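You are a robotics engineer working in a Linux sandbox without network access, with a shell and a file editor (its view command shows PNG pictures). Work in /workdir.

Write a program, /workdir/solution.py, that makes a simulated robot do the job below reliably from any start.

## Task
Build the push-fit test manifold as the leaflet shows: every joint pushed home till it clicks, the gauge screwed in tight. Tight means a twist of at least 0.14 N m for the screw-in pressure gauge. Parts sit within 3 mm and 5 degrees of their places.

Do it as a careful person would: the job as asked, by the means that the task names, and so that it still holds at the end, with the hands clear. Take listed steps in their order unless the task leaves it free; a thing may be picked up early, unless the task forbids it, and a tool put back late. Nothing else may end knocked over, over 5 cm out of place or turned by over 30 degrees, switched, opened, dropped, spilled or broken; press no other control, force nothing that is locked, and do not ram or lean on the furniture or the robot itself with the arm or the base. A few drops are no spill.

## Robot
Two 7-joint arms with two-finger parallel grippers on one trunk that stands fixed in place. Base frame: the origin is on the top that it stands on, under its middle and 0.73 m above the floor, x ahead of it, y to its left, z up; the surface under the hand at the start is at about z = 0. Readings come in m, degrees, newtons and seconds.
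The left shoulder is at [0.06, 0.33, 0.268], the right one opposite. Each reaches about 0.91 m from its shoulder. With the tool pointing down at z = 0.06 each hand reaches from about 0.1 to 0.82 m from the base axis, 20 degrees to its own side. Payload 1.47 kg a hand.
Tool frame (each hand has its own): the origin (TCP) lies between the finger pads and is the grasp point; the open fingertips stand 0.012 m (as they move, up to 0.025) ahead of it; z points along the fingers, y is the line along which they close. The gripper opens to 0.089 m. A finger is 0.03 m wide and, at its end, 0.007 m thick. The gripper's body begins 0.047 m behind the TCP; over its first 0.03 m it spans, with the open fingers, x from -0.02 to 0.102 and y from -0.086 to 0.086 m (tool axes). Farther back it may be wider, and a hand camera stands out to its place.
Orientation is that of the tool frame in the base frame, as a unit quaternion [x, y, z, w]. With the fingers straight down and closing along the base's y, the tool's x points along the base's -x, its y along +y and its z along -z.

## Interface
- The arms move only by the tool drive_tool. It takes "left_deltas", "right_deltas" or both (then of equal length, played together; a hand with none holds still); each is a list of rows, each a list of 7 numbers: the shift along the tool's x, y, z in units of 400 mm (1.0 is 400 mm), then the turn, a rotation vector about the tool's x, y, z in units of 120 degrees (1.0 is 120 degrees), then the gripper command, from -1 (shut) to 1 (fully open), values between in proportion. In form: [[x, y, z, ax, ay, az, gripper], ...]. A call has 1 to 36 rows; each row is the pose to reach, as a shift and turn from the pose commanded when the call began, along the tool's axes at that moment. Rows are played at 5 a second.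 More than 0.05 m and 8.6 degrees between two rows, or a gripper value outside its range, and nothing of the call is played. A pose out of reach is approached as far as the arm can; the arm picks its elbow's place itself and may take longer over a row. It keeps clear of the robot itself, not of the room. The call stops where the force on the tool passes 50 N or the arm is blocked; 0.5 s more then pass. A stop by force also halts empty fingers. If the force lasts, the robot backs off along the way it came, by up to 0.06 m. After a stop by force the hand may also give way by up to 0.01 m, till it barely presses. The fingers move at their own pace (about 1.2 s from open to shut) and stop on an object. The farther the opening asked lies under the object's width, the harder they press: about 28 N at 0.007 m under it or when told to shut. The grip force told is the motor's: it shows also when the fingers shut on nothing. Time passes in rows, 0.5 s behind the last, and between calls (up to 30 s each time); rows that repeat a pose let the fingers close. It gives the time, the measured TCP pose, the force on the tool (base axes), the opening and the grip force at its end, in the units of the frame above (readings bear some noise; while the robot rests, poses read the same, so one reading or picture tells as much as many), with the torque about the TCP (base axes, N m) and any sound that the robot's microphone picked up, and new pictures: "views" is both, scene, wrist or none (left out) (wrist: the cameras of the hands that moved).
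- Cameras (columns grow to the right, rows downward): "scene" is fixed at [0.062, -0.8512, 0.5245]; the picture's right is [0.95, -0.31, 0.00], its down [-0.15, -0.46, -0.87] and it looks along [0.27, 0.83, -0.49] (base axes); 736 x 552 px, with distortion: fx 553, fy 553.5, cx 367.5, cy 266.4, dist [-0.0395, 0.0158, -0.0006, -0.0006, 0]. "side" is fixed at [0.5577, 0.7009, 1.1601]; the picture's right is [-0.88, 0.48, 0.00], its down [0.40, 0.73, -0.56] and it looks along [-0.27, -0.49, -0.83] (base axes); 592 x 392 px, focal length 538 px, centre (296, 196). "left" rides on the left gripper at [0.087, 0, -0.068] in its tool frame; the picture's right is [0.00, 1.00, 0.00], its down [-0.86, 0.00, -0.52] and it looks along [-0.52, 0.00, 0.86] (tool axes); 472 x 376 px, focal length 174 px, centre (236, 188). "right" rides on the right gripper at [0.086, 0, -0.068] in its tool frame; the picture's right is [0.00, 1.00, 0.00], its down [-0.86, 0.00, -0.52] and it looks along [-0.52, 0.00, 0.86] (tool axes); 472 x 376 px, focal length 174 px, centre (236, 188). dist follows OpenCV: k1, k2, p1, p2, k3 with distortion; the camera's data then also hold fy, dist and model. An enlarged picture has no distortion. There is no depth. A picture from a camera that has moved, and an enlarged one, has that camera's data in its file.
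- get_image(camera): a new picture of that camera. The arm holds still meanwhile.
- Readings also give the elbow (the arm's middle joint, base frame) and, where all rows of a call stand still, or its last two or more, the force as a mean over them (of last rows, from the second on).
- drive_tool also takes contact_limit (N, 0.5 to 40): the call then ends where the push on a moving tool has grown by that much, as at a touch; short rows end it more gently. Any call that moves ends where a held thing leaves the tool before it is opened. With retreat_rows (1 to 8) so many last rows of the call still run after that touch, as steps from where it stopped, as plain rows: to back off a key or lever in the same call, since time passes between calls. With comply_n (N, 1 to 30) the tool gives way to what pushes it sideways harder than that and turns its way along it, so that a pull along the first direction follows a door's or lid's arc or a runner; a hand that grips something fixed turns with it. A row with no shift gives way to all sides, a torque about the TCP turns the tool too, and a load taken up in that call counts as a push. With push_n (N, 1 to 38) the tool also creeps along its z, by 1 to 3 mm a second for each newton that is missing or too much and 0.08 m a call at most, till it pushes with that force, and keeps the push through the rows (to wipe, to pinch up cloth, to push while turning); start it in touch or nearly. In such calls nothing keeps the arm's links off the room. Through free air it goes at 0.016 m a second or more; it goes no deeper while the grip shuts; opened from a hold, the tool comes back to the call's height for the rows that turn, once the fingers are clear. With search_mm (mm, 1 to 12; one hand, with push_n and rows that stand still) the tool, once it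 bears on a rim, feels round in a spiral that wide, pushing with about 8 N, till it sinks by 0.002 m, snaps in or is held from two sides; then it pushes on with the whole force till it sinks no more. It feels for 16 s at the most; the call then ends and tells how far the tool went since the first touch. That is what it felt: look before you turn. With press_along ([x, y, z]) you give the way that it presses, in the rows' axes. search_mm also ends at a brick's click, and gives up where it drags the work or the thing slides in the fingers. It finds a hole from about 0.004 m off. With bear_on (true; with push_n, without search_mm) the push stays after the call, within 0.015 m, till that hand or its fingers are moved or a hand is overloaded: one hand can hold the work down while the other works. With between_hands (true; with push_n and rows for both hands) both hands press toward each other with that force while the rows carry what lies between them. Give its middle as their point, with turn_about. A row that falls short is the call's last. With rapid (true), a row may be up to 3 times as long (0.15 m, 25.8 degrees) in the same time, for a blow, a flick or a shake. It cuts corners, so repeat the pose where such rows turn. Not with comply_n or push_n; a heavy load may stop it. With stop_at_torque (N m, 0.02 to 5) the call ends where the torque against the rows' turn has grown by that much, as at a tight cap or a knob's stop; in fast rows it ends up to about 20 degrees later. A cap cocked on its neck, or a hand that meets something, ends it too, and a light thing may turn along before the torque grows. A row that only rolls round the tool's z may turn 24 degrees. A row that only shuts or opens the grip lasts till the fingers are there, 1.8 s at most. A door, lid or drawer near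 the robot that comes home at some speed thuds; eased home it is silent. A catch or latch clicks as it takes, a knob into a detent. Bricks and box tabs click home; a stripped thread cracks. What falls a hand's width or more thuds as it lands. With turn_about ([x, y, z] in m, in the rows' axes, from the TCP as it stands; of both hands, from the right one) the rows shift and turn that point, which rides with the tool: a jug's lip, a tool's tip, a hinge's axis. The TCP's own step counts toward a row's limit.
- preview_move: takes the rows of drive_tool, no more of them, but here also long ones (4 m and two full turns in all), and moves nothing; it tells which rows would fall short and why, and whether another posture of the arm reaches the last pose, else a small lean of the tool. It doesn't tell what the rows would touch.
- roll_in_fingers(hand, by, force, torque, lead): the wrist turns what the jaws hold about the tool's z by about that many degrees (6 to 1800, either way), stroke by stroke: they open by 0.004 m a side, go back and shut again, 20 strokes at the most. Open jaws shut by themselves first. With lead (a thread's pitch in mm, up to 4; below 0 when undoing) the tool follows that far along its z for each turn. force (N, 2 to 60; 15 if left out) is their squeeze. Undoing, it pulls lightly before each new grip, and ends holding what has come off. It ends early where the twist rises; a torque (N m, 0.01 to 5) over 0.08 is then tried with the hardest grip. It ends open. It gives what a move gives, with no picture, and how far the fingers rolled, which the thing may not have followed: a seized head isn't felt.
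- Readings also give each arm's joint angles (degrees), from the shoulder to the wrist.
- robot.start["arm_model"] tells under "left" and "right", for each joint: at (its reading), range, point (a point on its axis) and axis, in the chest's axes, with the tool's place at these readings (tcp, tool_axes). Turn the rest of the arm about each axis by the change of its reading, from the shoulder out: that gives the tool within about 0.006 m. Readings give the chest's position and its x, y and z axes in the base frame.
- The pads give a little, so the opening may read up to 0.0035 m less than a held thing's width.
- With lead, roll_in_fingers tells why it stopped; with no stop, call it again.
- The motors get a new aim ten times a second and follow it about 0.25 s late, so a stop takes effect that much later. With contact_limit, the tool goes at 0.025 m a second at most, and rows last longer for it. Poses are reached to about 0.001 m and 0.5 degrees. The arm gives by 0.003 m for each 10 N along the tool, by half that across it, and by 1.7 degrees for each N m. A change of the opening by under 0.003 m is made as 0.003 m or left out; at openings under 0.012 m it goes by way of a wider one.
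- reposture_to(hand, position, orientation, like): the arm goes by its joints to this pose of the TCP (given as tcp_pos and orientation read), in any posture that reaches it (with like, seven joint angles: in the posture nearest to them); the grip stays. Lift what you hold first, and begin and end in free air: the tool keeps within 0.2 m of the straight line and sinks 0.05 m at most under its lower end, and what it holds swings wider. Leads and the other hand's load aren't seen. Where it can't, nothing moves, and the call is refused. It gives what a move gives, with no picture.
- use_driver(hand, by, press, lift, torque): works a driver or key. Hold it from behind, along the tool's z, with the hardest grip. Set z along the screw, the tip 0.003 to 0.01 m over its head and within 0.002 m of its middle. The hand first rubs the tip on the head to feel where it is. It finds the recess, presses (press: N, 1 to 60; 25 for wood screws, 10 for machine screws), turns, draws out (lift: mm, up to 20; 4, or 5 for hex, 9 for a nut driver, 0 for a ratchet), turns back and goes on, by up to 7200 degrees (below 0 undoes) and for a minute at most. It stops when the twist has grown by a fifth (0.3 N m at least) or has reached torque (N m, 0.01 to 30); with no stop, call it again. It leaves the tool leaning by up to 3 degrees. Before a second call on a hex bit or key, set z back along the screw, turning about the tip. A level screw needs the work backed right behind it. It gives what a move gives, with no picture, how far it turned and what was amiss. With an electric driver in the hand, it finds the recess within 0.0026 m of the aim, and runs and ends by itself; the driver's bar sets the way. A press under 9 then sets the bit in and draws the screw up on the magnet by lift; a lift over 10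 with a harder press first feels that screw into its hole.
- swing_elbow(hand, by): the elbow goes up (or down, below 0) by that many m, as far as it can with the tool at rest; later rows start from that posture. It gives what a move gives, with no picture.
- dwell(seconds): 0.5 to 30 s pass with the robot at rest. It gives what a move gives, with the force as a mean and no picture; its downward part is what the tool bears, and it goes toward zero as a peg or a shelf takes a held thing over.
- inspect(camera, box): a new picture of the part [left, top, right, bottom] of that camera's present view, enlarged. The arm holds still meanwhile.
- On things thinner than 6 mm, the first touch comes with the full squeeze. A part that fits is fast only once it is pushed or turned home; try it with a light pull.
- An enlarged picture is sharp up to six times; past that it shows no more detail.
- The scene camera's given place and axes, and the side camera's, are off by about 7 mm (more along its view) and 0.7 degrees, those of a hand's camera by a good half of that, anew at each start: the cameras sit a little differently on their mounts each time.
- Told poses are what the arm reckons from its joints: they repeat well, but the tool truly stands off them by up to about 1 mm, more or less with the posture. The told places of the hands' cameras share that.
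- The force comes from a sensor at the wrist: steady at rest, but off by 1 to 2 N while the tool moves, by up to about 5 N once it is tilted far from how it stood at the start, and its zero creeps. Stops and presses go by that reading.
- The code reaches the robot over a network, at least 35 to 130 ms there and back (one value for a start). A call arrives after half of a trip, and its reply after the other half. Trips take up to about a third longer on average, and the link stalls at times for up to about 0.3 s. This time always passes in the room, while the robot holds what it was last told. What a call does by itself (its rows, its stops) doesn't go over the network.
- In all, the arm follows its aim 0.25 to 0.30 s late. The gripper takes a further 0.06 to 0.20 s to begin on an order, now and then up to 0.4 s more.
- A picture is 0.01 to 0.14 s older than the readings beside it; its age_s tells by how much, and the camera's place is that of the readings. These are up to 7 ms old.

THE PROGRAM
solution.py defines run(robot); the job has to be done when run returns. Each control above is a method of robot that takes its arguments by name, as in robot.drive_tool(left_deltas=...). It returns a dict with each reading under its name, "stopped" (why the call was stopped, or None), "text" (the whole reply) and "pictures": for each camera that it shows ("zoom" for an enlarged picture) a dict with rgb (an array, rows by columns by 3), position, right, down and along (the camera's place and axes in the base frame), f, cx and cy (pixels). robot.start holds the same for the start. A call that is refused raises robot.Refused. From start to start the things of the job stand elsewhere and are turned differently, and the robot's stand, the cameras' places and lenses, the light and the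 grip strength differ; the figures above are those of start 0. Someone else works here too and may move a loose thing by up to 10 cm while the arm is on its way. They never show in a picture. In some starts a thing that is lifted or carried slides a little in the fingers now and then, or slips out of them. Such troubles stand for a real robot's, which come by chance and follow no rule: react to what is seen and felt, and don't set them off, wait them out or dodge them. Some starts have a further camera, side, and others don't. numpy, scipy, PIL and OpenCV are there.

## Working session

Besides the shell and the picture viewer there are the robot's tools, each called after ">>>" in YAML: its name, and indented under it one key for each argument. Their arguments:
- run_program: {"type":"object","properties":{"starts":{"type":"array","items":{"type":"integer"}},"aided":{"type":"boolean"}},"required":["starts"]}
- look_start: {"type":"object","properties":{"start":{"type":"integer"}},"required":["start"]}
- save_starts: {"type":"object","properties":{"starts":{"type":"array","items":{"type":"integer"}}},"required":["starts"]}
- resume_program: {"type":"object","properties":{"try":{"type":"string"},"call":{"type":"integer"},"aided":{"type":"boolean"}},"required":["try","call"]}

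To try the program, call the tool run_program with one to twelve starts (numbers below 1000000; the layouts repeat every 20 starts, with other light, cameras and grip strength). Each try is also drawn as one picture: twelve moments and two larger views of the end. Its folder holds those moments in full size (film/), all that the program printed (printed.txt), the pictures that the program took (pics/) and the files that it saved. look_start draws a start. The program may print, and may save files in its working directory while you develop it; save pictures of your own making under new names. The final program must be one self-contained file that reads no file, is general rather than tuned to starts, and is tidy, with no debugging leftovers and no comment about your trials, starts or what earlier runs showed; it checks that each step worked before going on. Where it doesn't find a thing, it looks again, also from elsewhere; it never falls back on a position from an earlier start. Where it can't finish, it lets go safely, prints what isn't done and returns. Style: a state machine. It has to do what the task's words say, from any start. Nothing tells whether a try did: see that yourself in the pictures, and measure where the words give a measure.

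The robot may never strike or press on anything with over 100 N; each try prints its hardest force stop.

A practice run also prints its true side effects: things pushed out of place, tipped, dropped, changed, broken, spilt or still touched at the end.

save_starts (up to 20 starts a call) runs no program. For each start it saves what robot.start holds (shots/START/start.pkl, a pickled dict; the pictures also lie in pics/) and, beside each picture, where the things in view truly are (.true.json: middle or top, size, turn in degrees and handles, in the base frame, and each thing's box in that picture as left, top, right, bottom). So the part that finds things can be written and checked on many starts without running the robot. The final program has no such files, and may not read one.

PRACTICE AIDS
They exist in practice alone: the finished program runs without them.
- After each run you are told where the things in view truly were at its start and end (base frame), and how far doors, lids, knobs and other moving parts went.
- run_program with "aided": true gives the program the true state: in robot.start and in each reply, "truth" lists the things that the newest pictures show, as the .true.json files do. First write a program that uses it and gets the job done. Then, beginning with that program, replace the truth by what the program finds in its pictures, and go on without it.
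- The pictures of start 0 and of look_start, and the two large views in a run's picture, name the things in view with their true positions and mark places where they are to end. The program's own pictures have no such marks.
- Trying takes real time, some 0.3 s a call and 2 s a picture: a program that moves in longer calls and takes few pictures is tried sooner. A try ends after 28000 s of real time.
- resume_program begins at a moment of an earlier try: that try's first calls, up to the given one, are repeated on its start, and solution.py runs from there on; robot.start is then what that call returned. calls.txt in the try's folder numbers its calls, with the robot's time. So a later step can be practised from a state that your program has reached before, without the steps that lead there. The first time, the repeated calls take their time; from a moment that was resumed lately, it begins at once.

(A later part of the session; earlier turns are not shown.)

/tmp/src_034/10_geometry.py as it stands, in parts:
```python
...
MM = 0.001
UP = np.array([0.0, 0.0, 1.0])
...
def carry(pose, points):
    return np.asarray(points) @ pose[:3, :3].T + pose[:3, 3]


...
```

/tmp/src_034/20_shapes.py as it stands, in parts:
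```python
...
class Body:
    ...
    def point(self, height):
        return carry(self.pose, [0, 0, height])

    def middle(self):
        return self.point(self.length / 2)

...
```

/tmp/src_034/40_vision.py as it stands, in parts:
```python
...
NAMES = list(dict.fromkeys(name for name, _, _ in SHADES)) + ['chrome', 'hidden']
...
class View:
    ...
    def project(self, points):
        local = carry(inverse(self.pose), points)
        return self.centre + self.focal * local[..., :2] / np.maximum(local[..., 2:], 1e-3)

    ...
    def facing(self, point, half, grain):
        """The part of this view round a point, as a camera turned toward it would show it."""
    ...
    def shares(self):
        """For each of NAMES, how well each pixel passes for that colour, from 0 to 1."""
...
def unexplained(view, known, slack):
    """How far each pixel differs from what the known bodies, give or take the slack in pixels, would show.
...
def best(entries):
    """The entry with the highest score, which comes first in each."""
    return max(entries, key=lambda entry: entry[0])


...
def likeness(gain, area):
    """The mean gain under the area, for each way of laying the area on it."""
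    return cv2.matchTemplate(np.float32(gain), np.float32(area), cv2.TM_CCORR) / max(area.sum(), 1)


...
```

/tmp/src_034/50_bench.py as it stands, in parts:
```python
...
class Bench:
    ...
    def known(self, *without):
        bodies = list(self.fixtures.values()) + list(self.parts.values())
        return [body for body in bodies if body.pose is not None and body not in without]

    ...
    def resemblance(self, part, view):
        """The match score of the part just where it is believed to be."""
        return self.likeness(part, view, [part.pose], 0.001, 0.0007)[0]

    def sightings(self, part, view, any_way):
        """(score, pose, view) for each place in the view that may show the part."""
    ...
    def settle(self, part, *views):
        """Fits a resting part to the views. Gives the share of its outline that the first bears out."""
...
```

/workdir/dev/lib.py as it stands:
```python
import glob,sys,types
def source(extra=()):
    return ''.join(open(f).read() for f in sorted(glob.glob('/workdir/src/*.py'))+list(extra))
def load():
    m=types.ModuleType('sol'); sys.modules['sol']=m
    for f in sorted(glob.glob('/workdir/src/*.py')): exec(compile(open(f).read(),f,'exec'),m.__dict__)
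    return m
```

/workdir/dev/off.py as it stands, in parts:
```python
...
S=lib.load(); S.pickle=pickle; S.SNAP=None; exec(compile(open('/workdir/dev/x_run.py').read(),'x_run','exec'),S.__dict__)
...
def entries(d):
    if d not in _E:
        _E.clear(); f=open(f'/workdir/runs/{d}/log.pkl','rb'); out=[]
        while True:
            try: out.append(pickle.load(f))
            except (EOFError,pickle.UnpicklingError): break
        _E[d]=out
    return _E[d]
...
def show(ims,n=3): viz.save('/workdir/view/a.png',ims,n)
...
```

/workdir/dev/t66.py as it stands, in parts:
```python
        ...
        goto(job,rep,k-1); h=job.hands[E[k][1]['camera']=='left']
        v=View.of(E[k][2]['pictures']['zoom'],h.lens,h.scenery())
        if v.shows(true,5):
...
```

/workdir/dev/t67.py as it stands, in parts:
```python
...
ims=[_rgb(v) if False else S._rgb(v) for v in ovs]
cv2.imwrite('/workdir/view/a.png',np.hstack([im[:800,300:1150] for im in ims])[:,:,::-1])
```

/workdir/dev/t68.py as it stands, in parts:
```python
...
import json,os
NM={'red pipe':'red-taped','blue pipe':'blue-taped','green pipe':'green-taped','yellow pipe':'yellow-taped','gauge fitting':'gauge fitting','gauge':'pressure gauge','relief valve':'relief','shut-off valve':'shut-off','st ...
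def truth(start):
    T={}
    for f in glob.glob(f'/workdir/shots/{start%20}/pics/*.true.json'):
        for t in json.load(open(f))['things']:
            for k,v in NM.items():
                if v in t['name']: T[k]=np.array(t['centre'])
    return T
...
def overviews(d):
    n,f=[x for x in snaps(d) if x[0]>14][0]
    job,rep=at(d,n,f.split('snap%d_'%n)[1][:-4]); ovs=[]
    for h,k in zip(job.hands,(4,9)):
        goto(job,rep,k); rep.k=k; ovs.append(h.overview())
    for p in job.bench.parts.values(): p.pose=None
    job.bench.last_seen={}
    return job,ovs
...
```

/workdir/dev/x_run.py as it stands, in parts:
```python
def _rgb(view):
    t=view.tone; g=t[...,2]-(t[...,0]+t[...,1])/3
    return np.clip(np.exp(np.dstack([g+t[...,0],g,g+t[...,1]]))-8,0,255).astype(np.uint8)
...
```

```bash
cd /workdir/dev; cat > t69.py <<'EOF'
from t68 import *
ims=[]
for d in sys.argv[1:]:
    st=int(d.split('start')[1]); job,ovs=overviews(d); b=job.bench; T=truth(st); p=b.parts['relief valve']
    s,pose,v=best(x for v in ovs for x in b.sightings(p,v,False) if np.linalg.norm((carry(x[1],p.length/2*UP)-T[p.name])[:2])<.012)
    _,p.pose=b.likeness(p,v,[pose],.002,.0007); sup=b.settle(p,v); print(d,s,sup,b.resemblance(p,v))
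    w=v.facing(p.middle(),.05,.0007); sh=w.shares(); stg,_=unexplained(w,b.known(p),3)
    big=lambda x:cv2.resize(x,None,fx=2,fy=2,interpolation=0)
    ims+=[big(S._rgb(w)),big(np.uint8(255*np.dstack([sh[NAMES.index(n)] for n in('red','brass','white')]).clip(0,1))),big(np.uint8(255*np.dstack([stg]*3))),big(np.uint8(255*np.dstack([sh[NAMES.index(n)] for n in('bore','wood','copper')]).clip(0,1)))]
    for z in (10,22,30,46,63): 
        px=w.project(p.point(z*MM)).round().astype(int); print('  ',z,w.tone[px[1]-3:px[1]+4,px[0]-3:px[0]+4].mean((0,1)).round(2))
    print('  wood',w.tone[5:15,60:80].mean((0,1)),w.tone[60:80,5:15].mean((0,1)), job.hands[0].lens.white)
cv2.imwrite('/workdir/view/a.png',np.vstack([np.hstack(ims[i:i+4]) for i in range(0,len(ims),4)])[:,:,::-1])
EOF
python t69.py 034_start196 026_start95 031_start155 025_start62
```

```text
034_start196 0.07378876451386682 0.7343110449756504 0.09315963531602284
   10 [-0.   -0.04  4.85]
   22 [ 0.01 -0.03  4.81]
   30 [ 0.18 -0.54  4.05]
   46 [ 0.17 -0.56  4.31]
   63 [ 1.01 -0.09  3.94]
  wood [ 0.2598 -0.3931  4.2892] [ 0.2228 -0.3717  4.1363] [ 0.1123 -0.0544  0.    ]
026_start95 0.21154214371022464 0.6929241202606264 0.18221570078224297
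   10 [-0.03 -0.02  5.5 ]
   22 [-0.03 -0.01  5.51]
   30 [ 0.16 -0.52  4.58]
   46 [ 0.09 -0.46  4.99]
   63 [ 0.85 -0.07  4.63]
  wood [-0.2078  0.1907  4.654 ] [-0.194   0.1794  4.5508] [ 0.0612 -0.076   0.    ]
031_start155 0.2088976501247864 0.6994024160782274 0.18804849449065453
   10 [-0.03 -0.01  5.35]
   22 [-0.03 -0.01  5.36]
   30 [ 0.17 -0.51  4.44]
   46 [ 0.09 -0.43  4.81]
   63 [ 0.87 -0.07  4.47]
  wood [-0.205   0.1922  4.5374] [-0.1834  0.1772  4.3766] [ 0.0751 -0.0544  0.    ]
025_start62 0.09608924800467858 0.7024884086172533 0.21649602826594258
   10 [-0.03 -0.01  4.82]
   22 [-0.02 -0.02  4.87]
   30 [-0.   -0.05  4.83]
   46 [ 0.17 -0.55  3.99]
   63 [ 0.62 -0.27  3.98]
  wood [ 0.0062 -0.0294  4.1961] [-0.2206  0.2049  4.1944] [ 0.1008 -0.085   0.    ]
```

View /workdir/view/a.png

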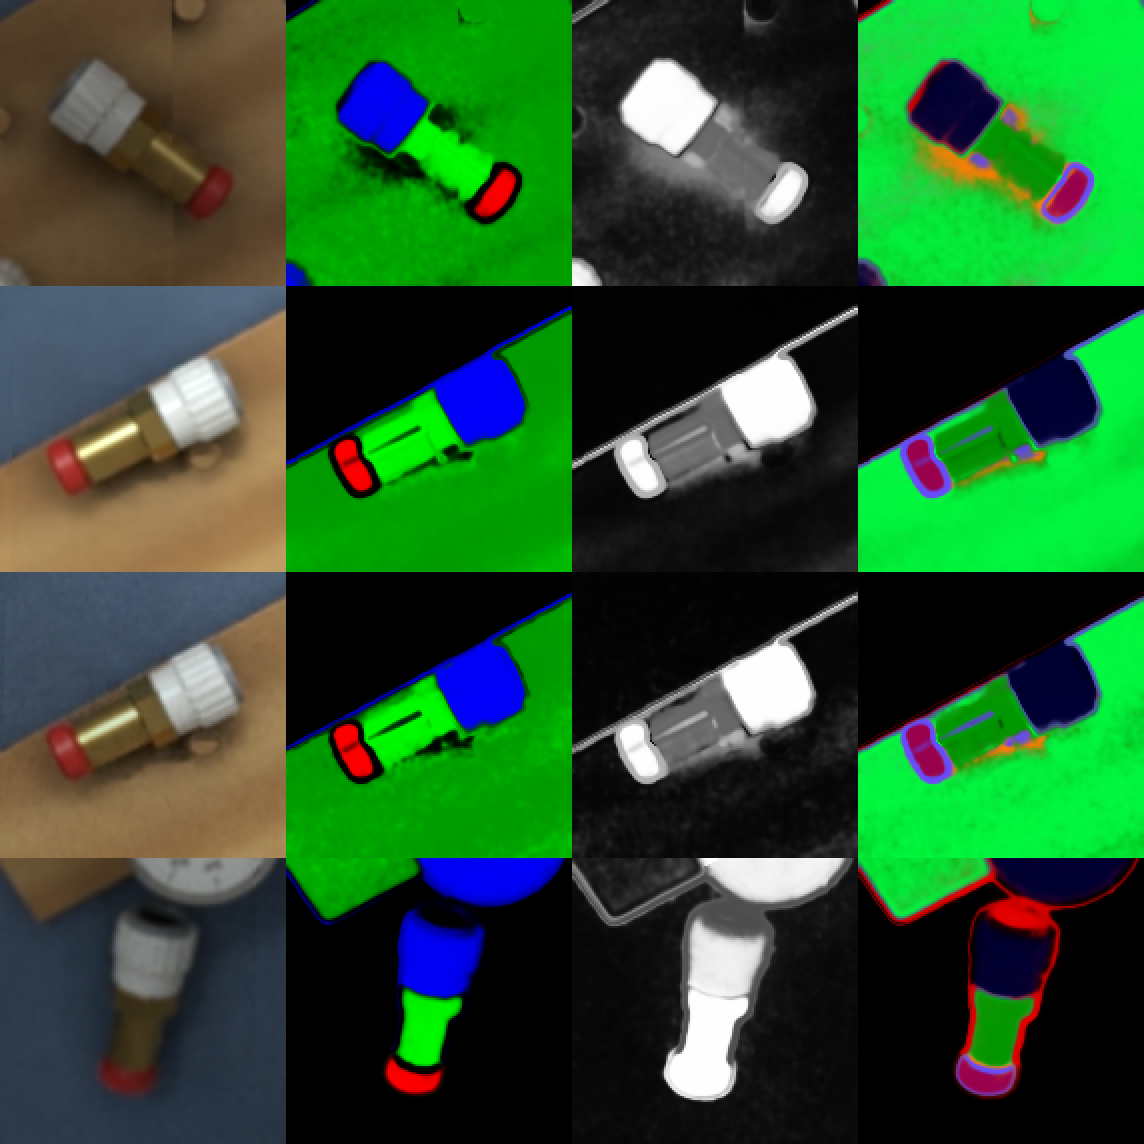

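```bash
cd /workdir; grep -n "pin_down \(stop end\|gauge fitting\|relief\|shut\)" runs/02[5-9]*/log.txt runs/03*/log.txt | sed 's/  */ /g' | cut -c1-170
```

```text
runs/026_start80/log.txt:100: pin_down stop end [ 275. -235. 21.] True [ 274. -234. 16.1] [0.06 0.02 1. ]
runs/026_start83/log.txt:288: pin_down relief valve [ 109. -145. 13.] True [ 108.9 -146.8 12.3] [-0.25 0.97 -0.06]
runs/026_start83/log.txt:374: pin_down shut-off valve [ 357. -396. 13.] True [ 355. -397.2 13.3] [ 0.06 -1. 0. ]
runs/026_start83/log.txt:703: pin_down gauge fitting [ 159. -278. 13.] True [ 159.4 -277.2 13.2] [-0.21 -0.98 -0.01]
runs/026_start83/log.txt:734: pin_down gauge fitting [ 159. -277. 13.] True [ 158.6 -277. 13.1] [-0.21 -0.98 0. ]
runs/026_start83/log.txt:749: pin_down gauge fitting [ 160. -278. 13.] True [ 158.9 -276.7 13.2] [-0.22 -0.98 -0.01]
runs/026_start86/log.txt:632: pin_down stop end [-154. -145. 13.] False
runs/026_start86/log.txt:645: pin_down stop end [-156. -213. 13.] False
runs/026_start86/log.txt:729: pin_down stop end [-153. -147. 13.] False
runs/026_start86/log.txt:744: pin_down stop end [-194. 116. 13.] False
runs/026_start86/log.txt:787: pin_down stop end [ 651. -324. 13.] False
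runs/026_start86/log.txt:803: pin_down stop end [-153. -464. 13.] False
runs/026_start86/log.txt:822: pin_down stop end [ 512. -170. 13.] False
runs/026_start86/log.txt:902: pin_down stop end [-161. -235. 13.] False
runs/026_start86/log.txt:981: pin_down stop end [-152. -143. 13.] False
runs/026_start86/log.txt:994: pin_down stop end [-185. 144. 13.] False
runs/026_start86/log.txt:997: pin_down stop end [-211. 28. 13.] False
runs/026_start86/log.txt:1040: pin_down stop end [ 653. -331. 13.] False
runs/026_start86/log.txt:1055: pin_down stop end [-151. -466. 13.] False
runs/026_start86/log.txt:1074: pin_down stop end [ 512. -170. 13.] False
runs/026_start86/log.txt:1140: pin_down stop end [-162. -235. 13.] False
runs/026_start86/log.txt:1172: pin_down stop end [ 508. -134. 16.] False
runs/026_start86/log.txt:1177: pin_down stop end [ 667. -261. 13.] False
runs/026_start86/log.txt:1244: pin_down stop end [-154. -145. 13.] False
runs/026_start86/log.txt:1257: pin_down stop end [-160. 125. 16.] False
runs/026_start86/log.txt:1298: pin_down stop end [ 653. -332. 13.] False
runs/026_start86/log.txt:1313: pin_down stop end [-152. -464. 13.] False
runs/026_start86/log.txt:1331: pin_down stop end [ 512. -170. 13.] False
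runs/026_start86/log.txt:1397: pin_down stop end [-161. -237. 13.] False
runs/026_start86/log.txt:1432: pin_down stop end [ 508. -134. 16.] False
runs/026_start86/log.txt:1437: pin_down stop end [ 671. -260. 13.] False
runs/026_start86/log.txt:1584: pin_down stop end [-162. -238. 13.] False
runs/026_start86/log.txt:1612: pin_down stop end [ 543. -102. 13.] False
runs/026_start86/log.txt:1632: pin_down stop end [-153. 258. 13.] False
runs/026_start86/log.txt:1766: pin_down stop end [-152. -148. 13.] False
runs/026_start86/log.txt:1779: pin_down stop end [-155. -208. 13.] False
runs/026_start86/log.txt:1812: pin_down stop end [ 544. -102. 13.] False
runs/026_start86/log.txt:1831: pin_down stop end [-154. 256. 13.] False
runs/026_start86/log.txt:1956: pin_down stop end [ 508. -133. 16.] False
runs/026_start86/log.txt:1960: pin_down stop end [ 656. -266. 13.] False
runs/026_start86/log.txt:1980: pin_down stop end [-153. 258. 13.] False
runs/026_start86/log.txt:2116: pin_down stop end [-161. -235. 13.] False
runs/026_start86/log.txt:2143: pin_down stop end [ 543. -102. 16.] False
runs/026_start86/log.txt:2161: pin_down stop end [-153. 256. 13.] False
runs/026_start86/log.txt:2246: pin_down gauge fitting [-153. -147. 13.] False
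runs/026_start86/log.txt:2249: pin_down stop end [-153. -147. 13.] False
runs/026_start86/log.txt:2258: pin_down stop end [ 303. -478. 13.] True [ 300.3 -484.7 24.6] [0.73 0.22 0.65]
runs/026_start86/log.txt:2261: pin_down gauge fitting [ 299. -481. 13.] True [ 298.7 -481.5 13.4] [ 0.75 0.66 -0.02]
runs/026_start86/log.txt:2961: pin_down shut-off valve [304. 33. 13.] True [304.3 33.6 13.2] [-0.34 0.94 -0. ]
runs/026_start92/log.txt:172: pin_down shut-off valve [ 247. -193. 18.] True [ 247.2 -193.2 18.4] [-0.93 -0.38 -0.01]
runs/026_start95/log.txt:63: pin_down gauge fitting [ 289. -300. 18.] True [ 289. -299.9 17.6] [ 0.98 -0.18 -0.01]
runs/026_start95/log.txt:527: pin_down relief valve [190. -97. 13.] True [191.1 -96.6 12.7] [ 0.5 0.86 -0.07]
runs/028_start125/log.txt:357: pin_down gauge fitting [ 301. -498. 13.] True [ 302.7 -498.6 12.9] [-0.91 0.42 -0.02]
runs/028_start125/log.txt:660: pin_down shut-off valve [248. -69. 13.] True [248.2 -68.8 23. ] [-0.82 0.48 -0.32]
runs/028_start132/log.txt:136: pin_down shut-off valve [ 303. -180. 18.] True [ 302.8 -179.2 18.6] [-0.97 0.23 0.01]
runs/028_start132/log.txt:698: pin_down shut-off valve [378. 303. 13.] True [376.8 300.7 13.1] [0.97 0.24 0. ]
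runs/032_start168/log.txt:73: pin_down shut-off valve [171. 8. 13.] True [170.4 8.8 13.1] [0.53 0.85 0. ]
runs/032_start168/log.txt:335: pin_down gauge fitting [142. -60. 13.] True [141.6 -60.2 13.2] [-0.68 0.74 -0.01]
runs/032_start168/log.txt:406: pin_down gauge fitting [573. 633. 13.] True [572.5 633.4 13.2] [-0.87 0.49 -0.01]
runs/034_start192/log.txt:822: pin_down stop end [ 191. -268. 21.] False
runs/034_start192/log.txt:837: pin_down stop end [ 193. -270. 18.] True [ 191.4 -268. 21.2] [ 0.05 -0.04 1. ]
runs/034_start196/log.txt:668: pin_down relief valve [412. -56. 34.] False
runs/034_start196/log.txt:683: pin_down relief valve [ 537. -153. 13.] False
runs/034_start196/log.txt:828: pin_down relief valve [ 492. -145. 13.] False
runs/034_start196/log.txt:839: pin_down relief valve [414. 169. 34.] False
runs/034_start196/log.txt:857: pin_down relief valve [414. -55. 34.] False
runs/034_start196/log.txt:1028: pin_down relief valve [415. -55. 34.] False
runs/034_start196/log.txt:1044: pin_down relief valve [ 537. -154. 13.] False
runs/034_start196/log.txt:1182: pin_down relief valve [ 497. -152. 13.] False
runs/034_start196/log.txt:1193: pin_down relief valve [413. 169. 34.] False
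runs/034_start196/log.txt:1212: pin_down relief valve [414. -55. 34.] False
runs/034_start196/log.txt:1383: pin_down relief valve [413. -57. 34.] False
runs/034_start196/log.txt:1396: pin_down relief valve [ 552. -116. 34.] False
runs/034_start196/log.txt:1541: pin_down relief valve [ 496. -151. 13.] False
runs/034_start196/log.txt:1567: pin_down relief valve [412. -57. 34.] False
runs/034_start197/log.txt:72: pin_down shut-off valve [ 313. -438. 13.] True [ 312.7 -438.1 13.4] [-0.71 0.7 -0.01]
```

```bash
cd /workdir; cat runs/034_start182/printed.txt; grep -n "^==\|!!\|pin_down" runs/034_start182/log.txt | sed 's/  */ /g' | cut -c1-130 | awk '/gauge call|!!|pin_down|stop end|recover/' | head -90
```

```text
grip: the gauge has moved
approach: the gauge is no longer where it was
approach: the gauge is no longer where it was
approach: the gauge is no longer where it was
carry: no way to get a hand there
carry: no way to get a hand there
seat: the stop end does not go in
seat: the stop end does not go in
The manifold is built.
clock 1272.7 cpu 209
28: pin_down green pipe [265. 344. 50.] True [265.4 336.4 54.1] [-0. -0. 1.]
31: pin_down blue pipe [346. 276. 43.] True [345.7 276.4 41.7] [-0. -0.01 1. ]
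351:== search gauge call 217
352:== approach gauge call 217
363:== grip gauge call 222 pitch 0 [-0. 0. 36.] cost 1.22 right
368:!! setback the gauge has moved
369:== recover gauge call 224
372:== search gauge call 226
373:== approach gauge call 226
382:!! setback the gauge is no longer where it was
383:== recover gauge call 229
385:== search gauge call 230
393: pin_down gauge [ 293. -363. 27.] False
396: pin_down gauge [ 293. -363. 27.] False
407: pin_down gauge [ 300. -369. 27.] True [ 298. -370.1 37.1] [ 0.03 0.01 -1. ]
408:== approach gauge call 257
415:!! setback the gauge is no longer where it was
416:== recover gauge call 260
419:== search gauge call 262
430: pin_down gauge [ 300. -368. 27.] True [ 299.9 -370.1 38.3] [-0.03 0.06 -1. ]
431:== approach gauge call 275
438:!! setback the gauge is no longer where it was
439:== recover gauge call 278
442:== search gauge call 280
454: pin_down gauge [ 301. -368. 27.] True [ 299.9 -370.7 35.6] [-0.05 0.04 -1. ]
455:== approach gauge call 294
489:== grip gauge call 312 pitch 135 [12. 0. 21.] cost 6.38 right
501:== set_down gauge call 320
516:== approach gauge call 330
524:== grip gauge call 334 pitch 60 [12. 0. 39.] cost 4.74 right
536:== set_down gauge call 342
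551:== approach gauge call 352
558:== grip gauge call 355 pitch 45 [12. 0. 37.] cost 4.08 right
570:== set_down gauge call 363
586:== approach gauge call 374
598:== grip gauge call 382 pitch 0 [-0. 0. 36.] cost 0.54 left
610:== carry gauge call 390
618:== align gauge call 396
633:== seat gauge call 401
638:== screw gauge call 403
643:== release gauge call 407
646:== check gauge call 409
651:== next_step gauge call 412
855:!! setback no way to get a hand there
856:== recover yellow pipe call 526
861:!! setback no way to get a hand there
862:== recover yellow pipe call 528
955:== search stop end call 577
956:== approach stop end call 577
980:== grip stop end call 590 pitch 60 [17. 0. 16.] cost 0.75 left
992:== carry stop end call 598
1000:== align stop end call 604
1033:== seat stop end call 616
1062:!! setback the stop end does not go in
1063:== recover stop end call 630
1069:== carry stop end call 634
1078:== align stop end call 641
1111:== seat stop end call 653
1140:!! setback the stop end does not go in
1141:== recover stop end call 667
1147:== set_down stop end call 671
1171:== approach stop end call 687
1188:== grip stop end call 693 pitch 0 [-0. 0. 26.] cost 0.38 left
1200:== carry stop end call 701
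1208:== align stop end call 707
1231:== seat stop end call 715
1236:== push stop end call 717
1253:== release stop end call 725
1256:== check stop end call 727
1257:== next_step stop end call 727
```

```bash
cd /workdir; sed -n '352,598p' runs/034_start182/log.txt | sed 's/  */ /g; s/\[ /[/g; s/ \]/]/g' | grep -v "repos\|drive" | cut -c1-170; cat dev/fm.py
```

```text
== approach gauge call 217
 fit 44 gauge support 0.70 moved [-0.3 -0.5 0.9] [0.1 0.4 -0.1] at [369.6 -359.1 5.9] lean 0.4
 resemblance 0.47 approach
 fit 45 gauge support 0.70 moved [-0.3 -0.5 0.9] [0.1 0.4 -0.] at [369.6 -359. 5.9] lean 0.4
 resemblance 0.47 approach
 fit 46 gauge support 0.27 moved [-2.1 1.5 -0.] [-0. 0. 0.3] at [372. -355.4 48.1] lean 179.6
 resemblance -1.33 approach
== grip gauge call 222 pitch 0 [-0. 0. 36.] cost 1.22 right
 fit 47 gauge support 0.27 moved [-0.2 0.1 0.8] [0.1 0.3 -0.3] at [369.4 -359. 5.8] lean 0.7
 fit 47 gauge support 0.70 moved [-0.2 0.1 0.8] [0.1 0.3 -0.3] at [369.4 -359. 5.8] lean 0.7
 resemblance -1.06 grip
!! setback the gauge has moved
== recover gauge call 224
== search gauge call 226
== approach gauge call 226
 fit 48 gauge support 0.25 moved [-1.1 0.7 -0.] [0. 0. -0.2] at [373.5 -355.7 5.] lean 0.4
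 resemblance -0.94 approach
 fit 49 gauge support 0.22 moved [-0.5 1.5 0.5] [-0. -1.2 4.7] at [370.2 -368.4 30.5] lean 91.2
 resemblance -0.40 approach
 fit 50 gauge support 0.20 moved [0. 2. -1.2] [0.7 -3.1 -1.7] at [323.8 -368.8 28.] lean 85.6
 resemblance -0.96 approach
!! setback the gauge is no longer where it was
== recover gauge call 229
== search gauge call 230
 pin_down gauge [293. -363. 27.] False
 pin_down gauge [293. -363. 27.] False
 pin_down gauge [300. -369. 27.] True [298. -370.1 37.1] [0.03 0.01 -1.]
== approach gauge call 257
 fit 51 gauge support 0.45 moved [3.5 2.2 -0.4] [-0.2 -0.1 -26.6] at [312.4 -357. 58.2] lean 178.2
 resemblance -0.35 approach
 fit 52 gauge support 0.44 moved [-2. -2.4 -0.] [-0. -0. 1.3] at [316.7 -354.8 15.2] lean 1.8
 resemblance -0.67 approach
!! setback the gauge is no longer where it was
== recover gauge call 260
== search gauge call 262
 pin_down gauge [300. -368. 27.] True [299.9 -370.1 38.3] [-0.03 0.06 -1.]
== approach gauge call 275
 fit 53 gauge support 0.46 moved [2.8 3.8 -0.2] [-0. 0.1 27.] at [314.7 -356.4 59.5] lean 176.1
 resemblance -0.37 approach
 fit 54 gauge support 0.42 moved [-2.6 -1.5 -0.] [-0. -0. -3.7] at [314.9 -351.7 16.6] lean 3.9
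 resemblance -0.66 approach
!! setback the gauge is no longer where it was
== recover gauge call 278
== search gauge call 280
 pin_down gauge [301. -368. 27.] True [299.9 -370.7 35.6] [-0.05 0.04 -1.]
== approach gauge call 294
 fit 55 gauge support 0.43 moved [-1.8 3. -0.3] [-0. 0.1 20.1] at [307.8 -382.8 56.8] lean 176.4
 resemblance -0.17 approach
 fit 56 gauge support 0.35 moved [-1.1 3.2 0.3] [-0.1 0.1 23.7] at [306. -386.3 14.1] lean 3.7
 resemblance -0.57 approach
 fit 57 gauge support 0.39 moved [-3.5 1.9 -0.8] [-0.2 0.1 59.2] at [313.3 -382.6 56.] lean 176.3
 resemblance -0.21 approach
 fit 58 gauge support 0.28 moved [-0.7 0.5 0.2] [-0.1 -0.1 36.] at [314.4 -391.2 13.2] lean 3.8
 resemblance -0.59 approach
 fit 59 gauge support 0.47 moved [-3.2 2.5 -0.6] [-0.2 -0. 22.3] at [307.6 -381.6 55.4] lean 176.1
 resemblance -0.14 approach
 fit 60 gauge support 0.32 moved [-1.7 3.9 -0.] [-0. 0. -7.] at [307.3 -387.8 12.5] lean 3.9
 resemblance -0.58 approach
 fit 61 gauge support 0.49 moved [-0.5 0.6 -0.8] [-0. -0. 11.4] at [303.1 -380.3 54.6] lean 176.1
 resemblance -0.09 approach
 fit 62 gauge support 0.33 moved [-0.1 3.4 -0.1] [-0. -0. 10.3] at [303.7 -387. 11.6] lean 3.9
 resemblance -0.56 approach
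 fit 63 gauge support 0.51 moved [-1. 3.2 -0.9] [0.1 -0. 10.8] at [302.7 -379.1 53.7] lean 176.2
 resemblance -0.06 approach
 fit 64 gauge support 0.33 moved [-0.2 3.4 0.2] [0.2 -0. 4.9] at [303.5 -385.6 11.] lean 3.6
 resemblance -0.56 approach
== grip gauge call 312 pitch 135 [12. 0. 21.] cost 6.38 right
 fit 65 gauge support 0.42 moved [-1.6 4.5 -3.2] [0.2 -0. 15.7] at [301. -374.6 50.6] lean 176.4
 fit 65 gauge support 0.58 moved [-1.6 4.5 -3.2] [0.2 -0. 15.7] at [301. -374.6 50.6] lean 176.4
 resemblance -0.11 grip
 in_tool [-23.4 -0.2 0.8] [0.658 -0. 0.753]
 fit 66 gauge support 0.67 moved [-0.8 3.7 -3.6] [3.9 1. -0.] at [311.1 -411.2 129.5] lean 179.6
== set_down gauge call 320
 in_tool [-23.7 0.8 0.6] [0.662 -0. 0.75]
 fit 67 gauge support 0.71 moved [1.1 0.1 -0.1] [0.3 0.2 0.] at [436.1 -181.1 102.7] lean 89.5
 fit 68 gauge support 0.65 moved [-0.7 0.9 0.4] [-0.3 -0.7 -0.3] at [413.9 -136.6 24.2] lean 90.2
 resemblance 0.27 set_down
 fit 69 gauge support 0.24 moved [0.4 -0.4 0.9] [2. 1.1 0.] at [391. -97. 24.9] lean 92.1
 resemblance -0.79 set_down
== approach gauge call 330
 fit 70 gauge support 0.67 moved [-0.4 1. -0.1] [0.7 0.4 0.5] at [414.1 -136.6 24.3] lean 89.4
 resemblance 0.37 approach
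 fit 71 gauge support 0.29 moved [-3.5 2.5 3.1] [7.5 4.1 4.1] at [385.4 -92.9 27.8] lean 99.2
 resemblance -0.88 approach
== grip gauge call 334 pitch 60 [12. 0. 39.] cost 4.74 right
 fit 72 gauge support 0.73 moved [-0.2 0.3 0.6] [0.1 0.5 -0.] at [413.9 -136.3 24.4] lean 89.1
 fit 72 gauge support 0.67 moved [-0.2 0.3 0.6] [0.1 0.5 -0.] at [413.9 -136.3 24.4] lean 89.1
 resemblance 0.25 grip
 in_tool [-28.2 -0.3 29.4] [0.889 -0. -0.457]
 fit 73 gauge support 0.59 moved [-0.3 -0.1 0.9] [-2.6 -1.5 -0.] at [398.1 -109.1 117.1] lean 92.0
== set_down gauge call 342
 in_tool [-27.8 -0.6 30.1] [0.876 -0. -0.482]
 fit 74 gauge support 0.60 moved [0.4 0.1 -0.9] [-1.4 -0.8 0.] at [404.3 -126.5 117.6] lean 88.5
 fit 75 gauge support 0.67 moved [-0.6 1.1 0.6] [1. 0.3 0.2] at [388.8 -101.8 23.8] lean 89.5
 resemblance 0.28 set_down
 fit 76 gauge support 0.29 moved [1.6 -0.1 1.8] [-4.3 -2.3 3.1] at [414.6 -143.3 26.4] lean 95.3
 resemblance -0.89 set_down
== approach gauge call 352
 fit 77 gauge support 0.67 moved [0.4 -0.5 0.6] [0.3 0.1 -0.1] at [389. -102.4 24.5] lean 89.9
 resemblance 0.24 approach
 fit 78 gauge support 0.27 moved [0.4 -0.8 0.9] [-2.2 -1.3 -1.] at [404.1 -135.4 25.2] lean 92.7
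 resemblance -1.03 approach
== grip gauge call 355 pitch 45 [12. 0. 37.] cost 4.08 right
 fit 79 gauge support 0.68 moved [0.4 -0.2 0.7] [0.3 0. -0.4] at [389.4 -102.6 24.8] lean 90.2
 fit 79 gauge support 0.67 moved [0.4 -0.2 0.7] [0.3 0. -0.4] at [389.4 -102.6 24.8] lean 90.2
 resemblance -0.05 grip
 in_tool [-17.5 -0.2 35.1] [0.707 -0. -0.707]
 fit 80 gauge support 0.62 moved [0.1 0.1 -0.7] [-0. -0. 0.] at [412.6 -143. 105.2] lean 90.1
== set_down gauge call 363
 in_tool [-17.6 -0.2 35.1] [0.697 -0. -0.717]
 fit 81 gauge support 0.53 moved [0. -0.1 0.] [0.8 0.2 0.] at [411.2 -164.9 81.4] lean 0.7
 fit 82 gauge support 0.70 moved [0.4 -0.5 0.9] [0.1 0. 0.6] at [401.5 -120.1 1.] lean 0.8
 resemblance 0.67 set_down
 fit 83 gauge support 0.38 moved [-2.6 0.4 0.3] [-0.1 -0. 0.] at [401.3 -116.3 43.6] lean 179.3
 resemblance -1.59 set_down
== approach gauge call 374
 fit 84 gauge support 0.67 moved [0. -0.1 0.8] [-0.4 0. 6.8] at [401.8 -119.2 0.8] lean 0.4
 resemblance 0.53 approach
 fit 85 gauge support 0.32 moved [-0.8 0.1 0.] [-0. 0. 1.8] at [404.3 -115.8 43.2] lean 179.6
 resemblance -1.42 approach
== grip gauge call 382 pitch 0 [-0. 0. 36.] cost 0.54 left
import sys,glob,cv2,numpy as np; sys.path.insert(0,'/workdir/dev'); import viz
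fs=[]
for a in sys.argv[2:]:
    d,r=a.split(':'); al=sorted(glob.glob(f'/workdir/runs/{d}/fit*.jpg'))
    for x in r.split(','):
        if x[0]=='-': fs+=al[int(x):]
        else:
            lo,hi=(x.split('-')+[x])[:2]; fs+=[f for f in al if int(lo)<=int(f[-8:-5])<=int(hi)]
viz.save('/workdir/view/a.png',[cv2.imread(f)[:,:,::-1] for f in fs],int(sys.argv[1]))
```

```bash
cd /workdir/dev; cat > t70.py <<'EOF'
from off import *
d='034_start182'; E=entries(d); ims=[]
for k in list(range(217,316)):
    if E[k][0]=='inspect' and k in (list(range(217,230))+list(range(250,262))+list(range(270,279))+list(range(288,316))):
        im=E[k][2]['pictures']['zoom']['rgb'].copy(); cv2.putText(im,str(k),(3,14),0,.5,(255,255,0),1); ims.append(im)
print(len(ims)); show(ims[:16],4)
EOF
python t70.py
```

```text
17
```

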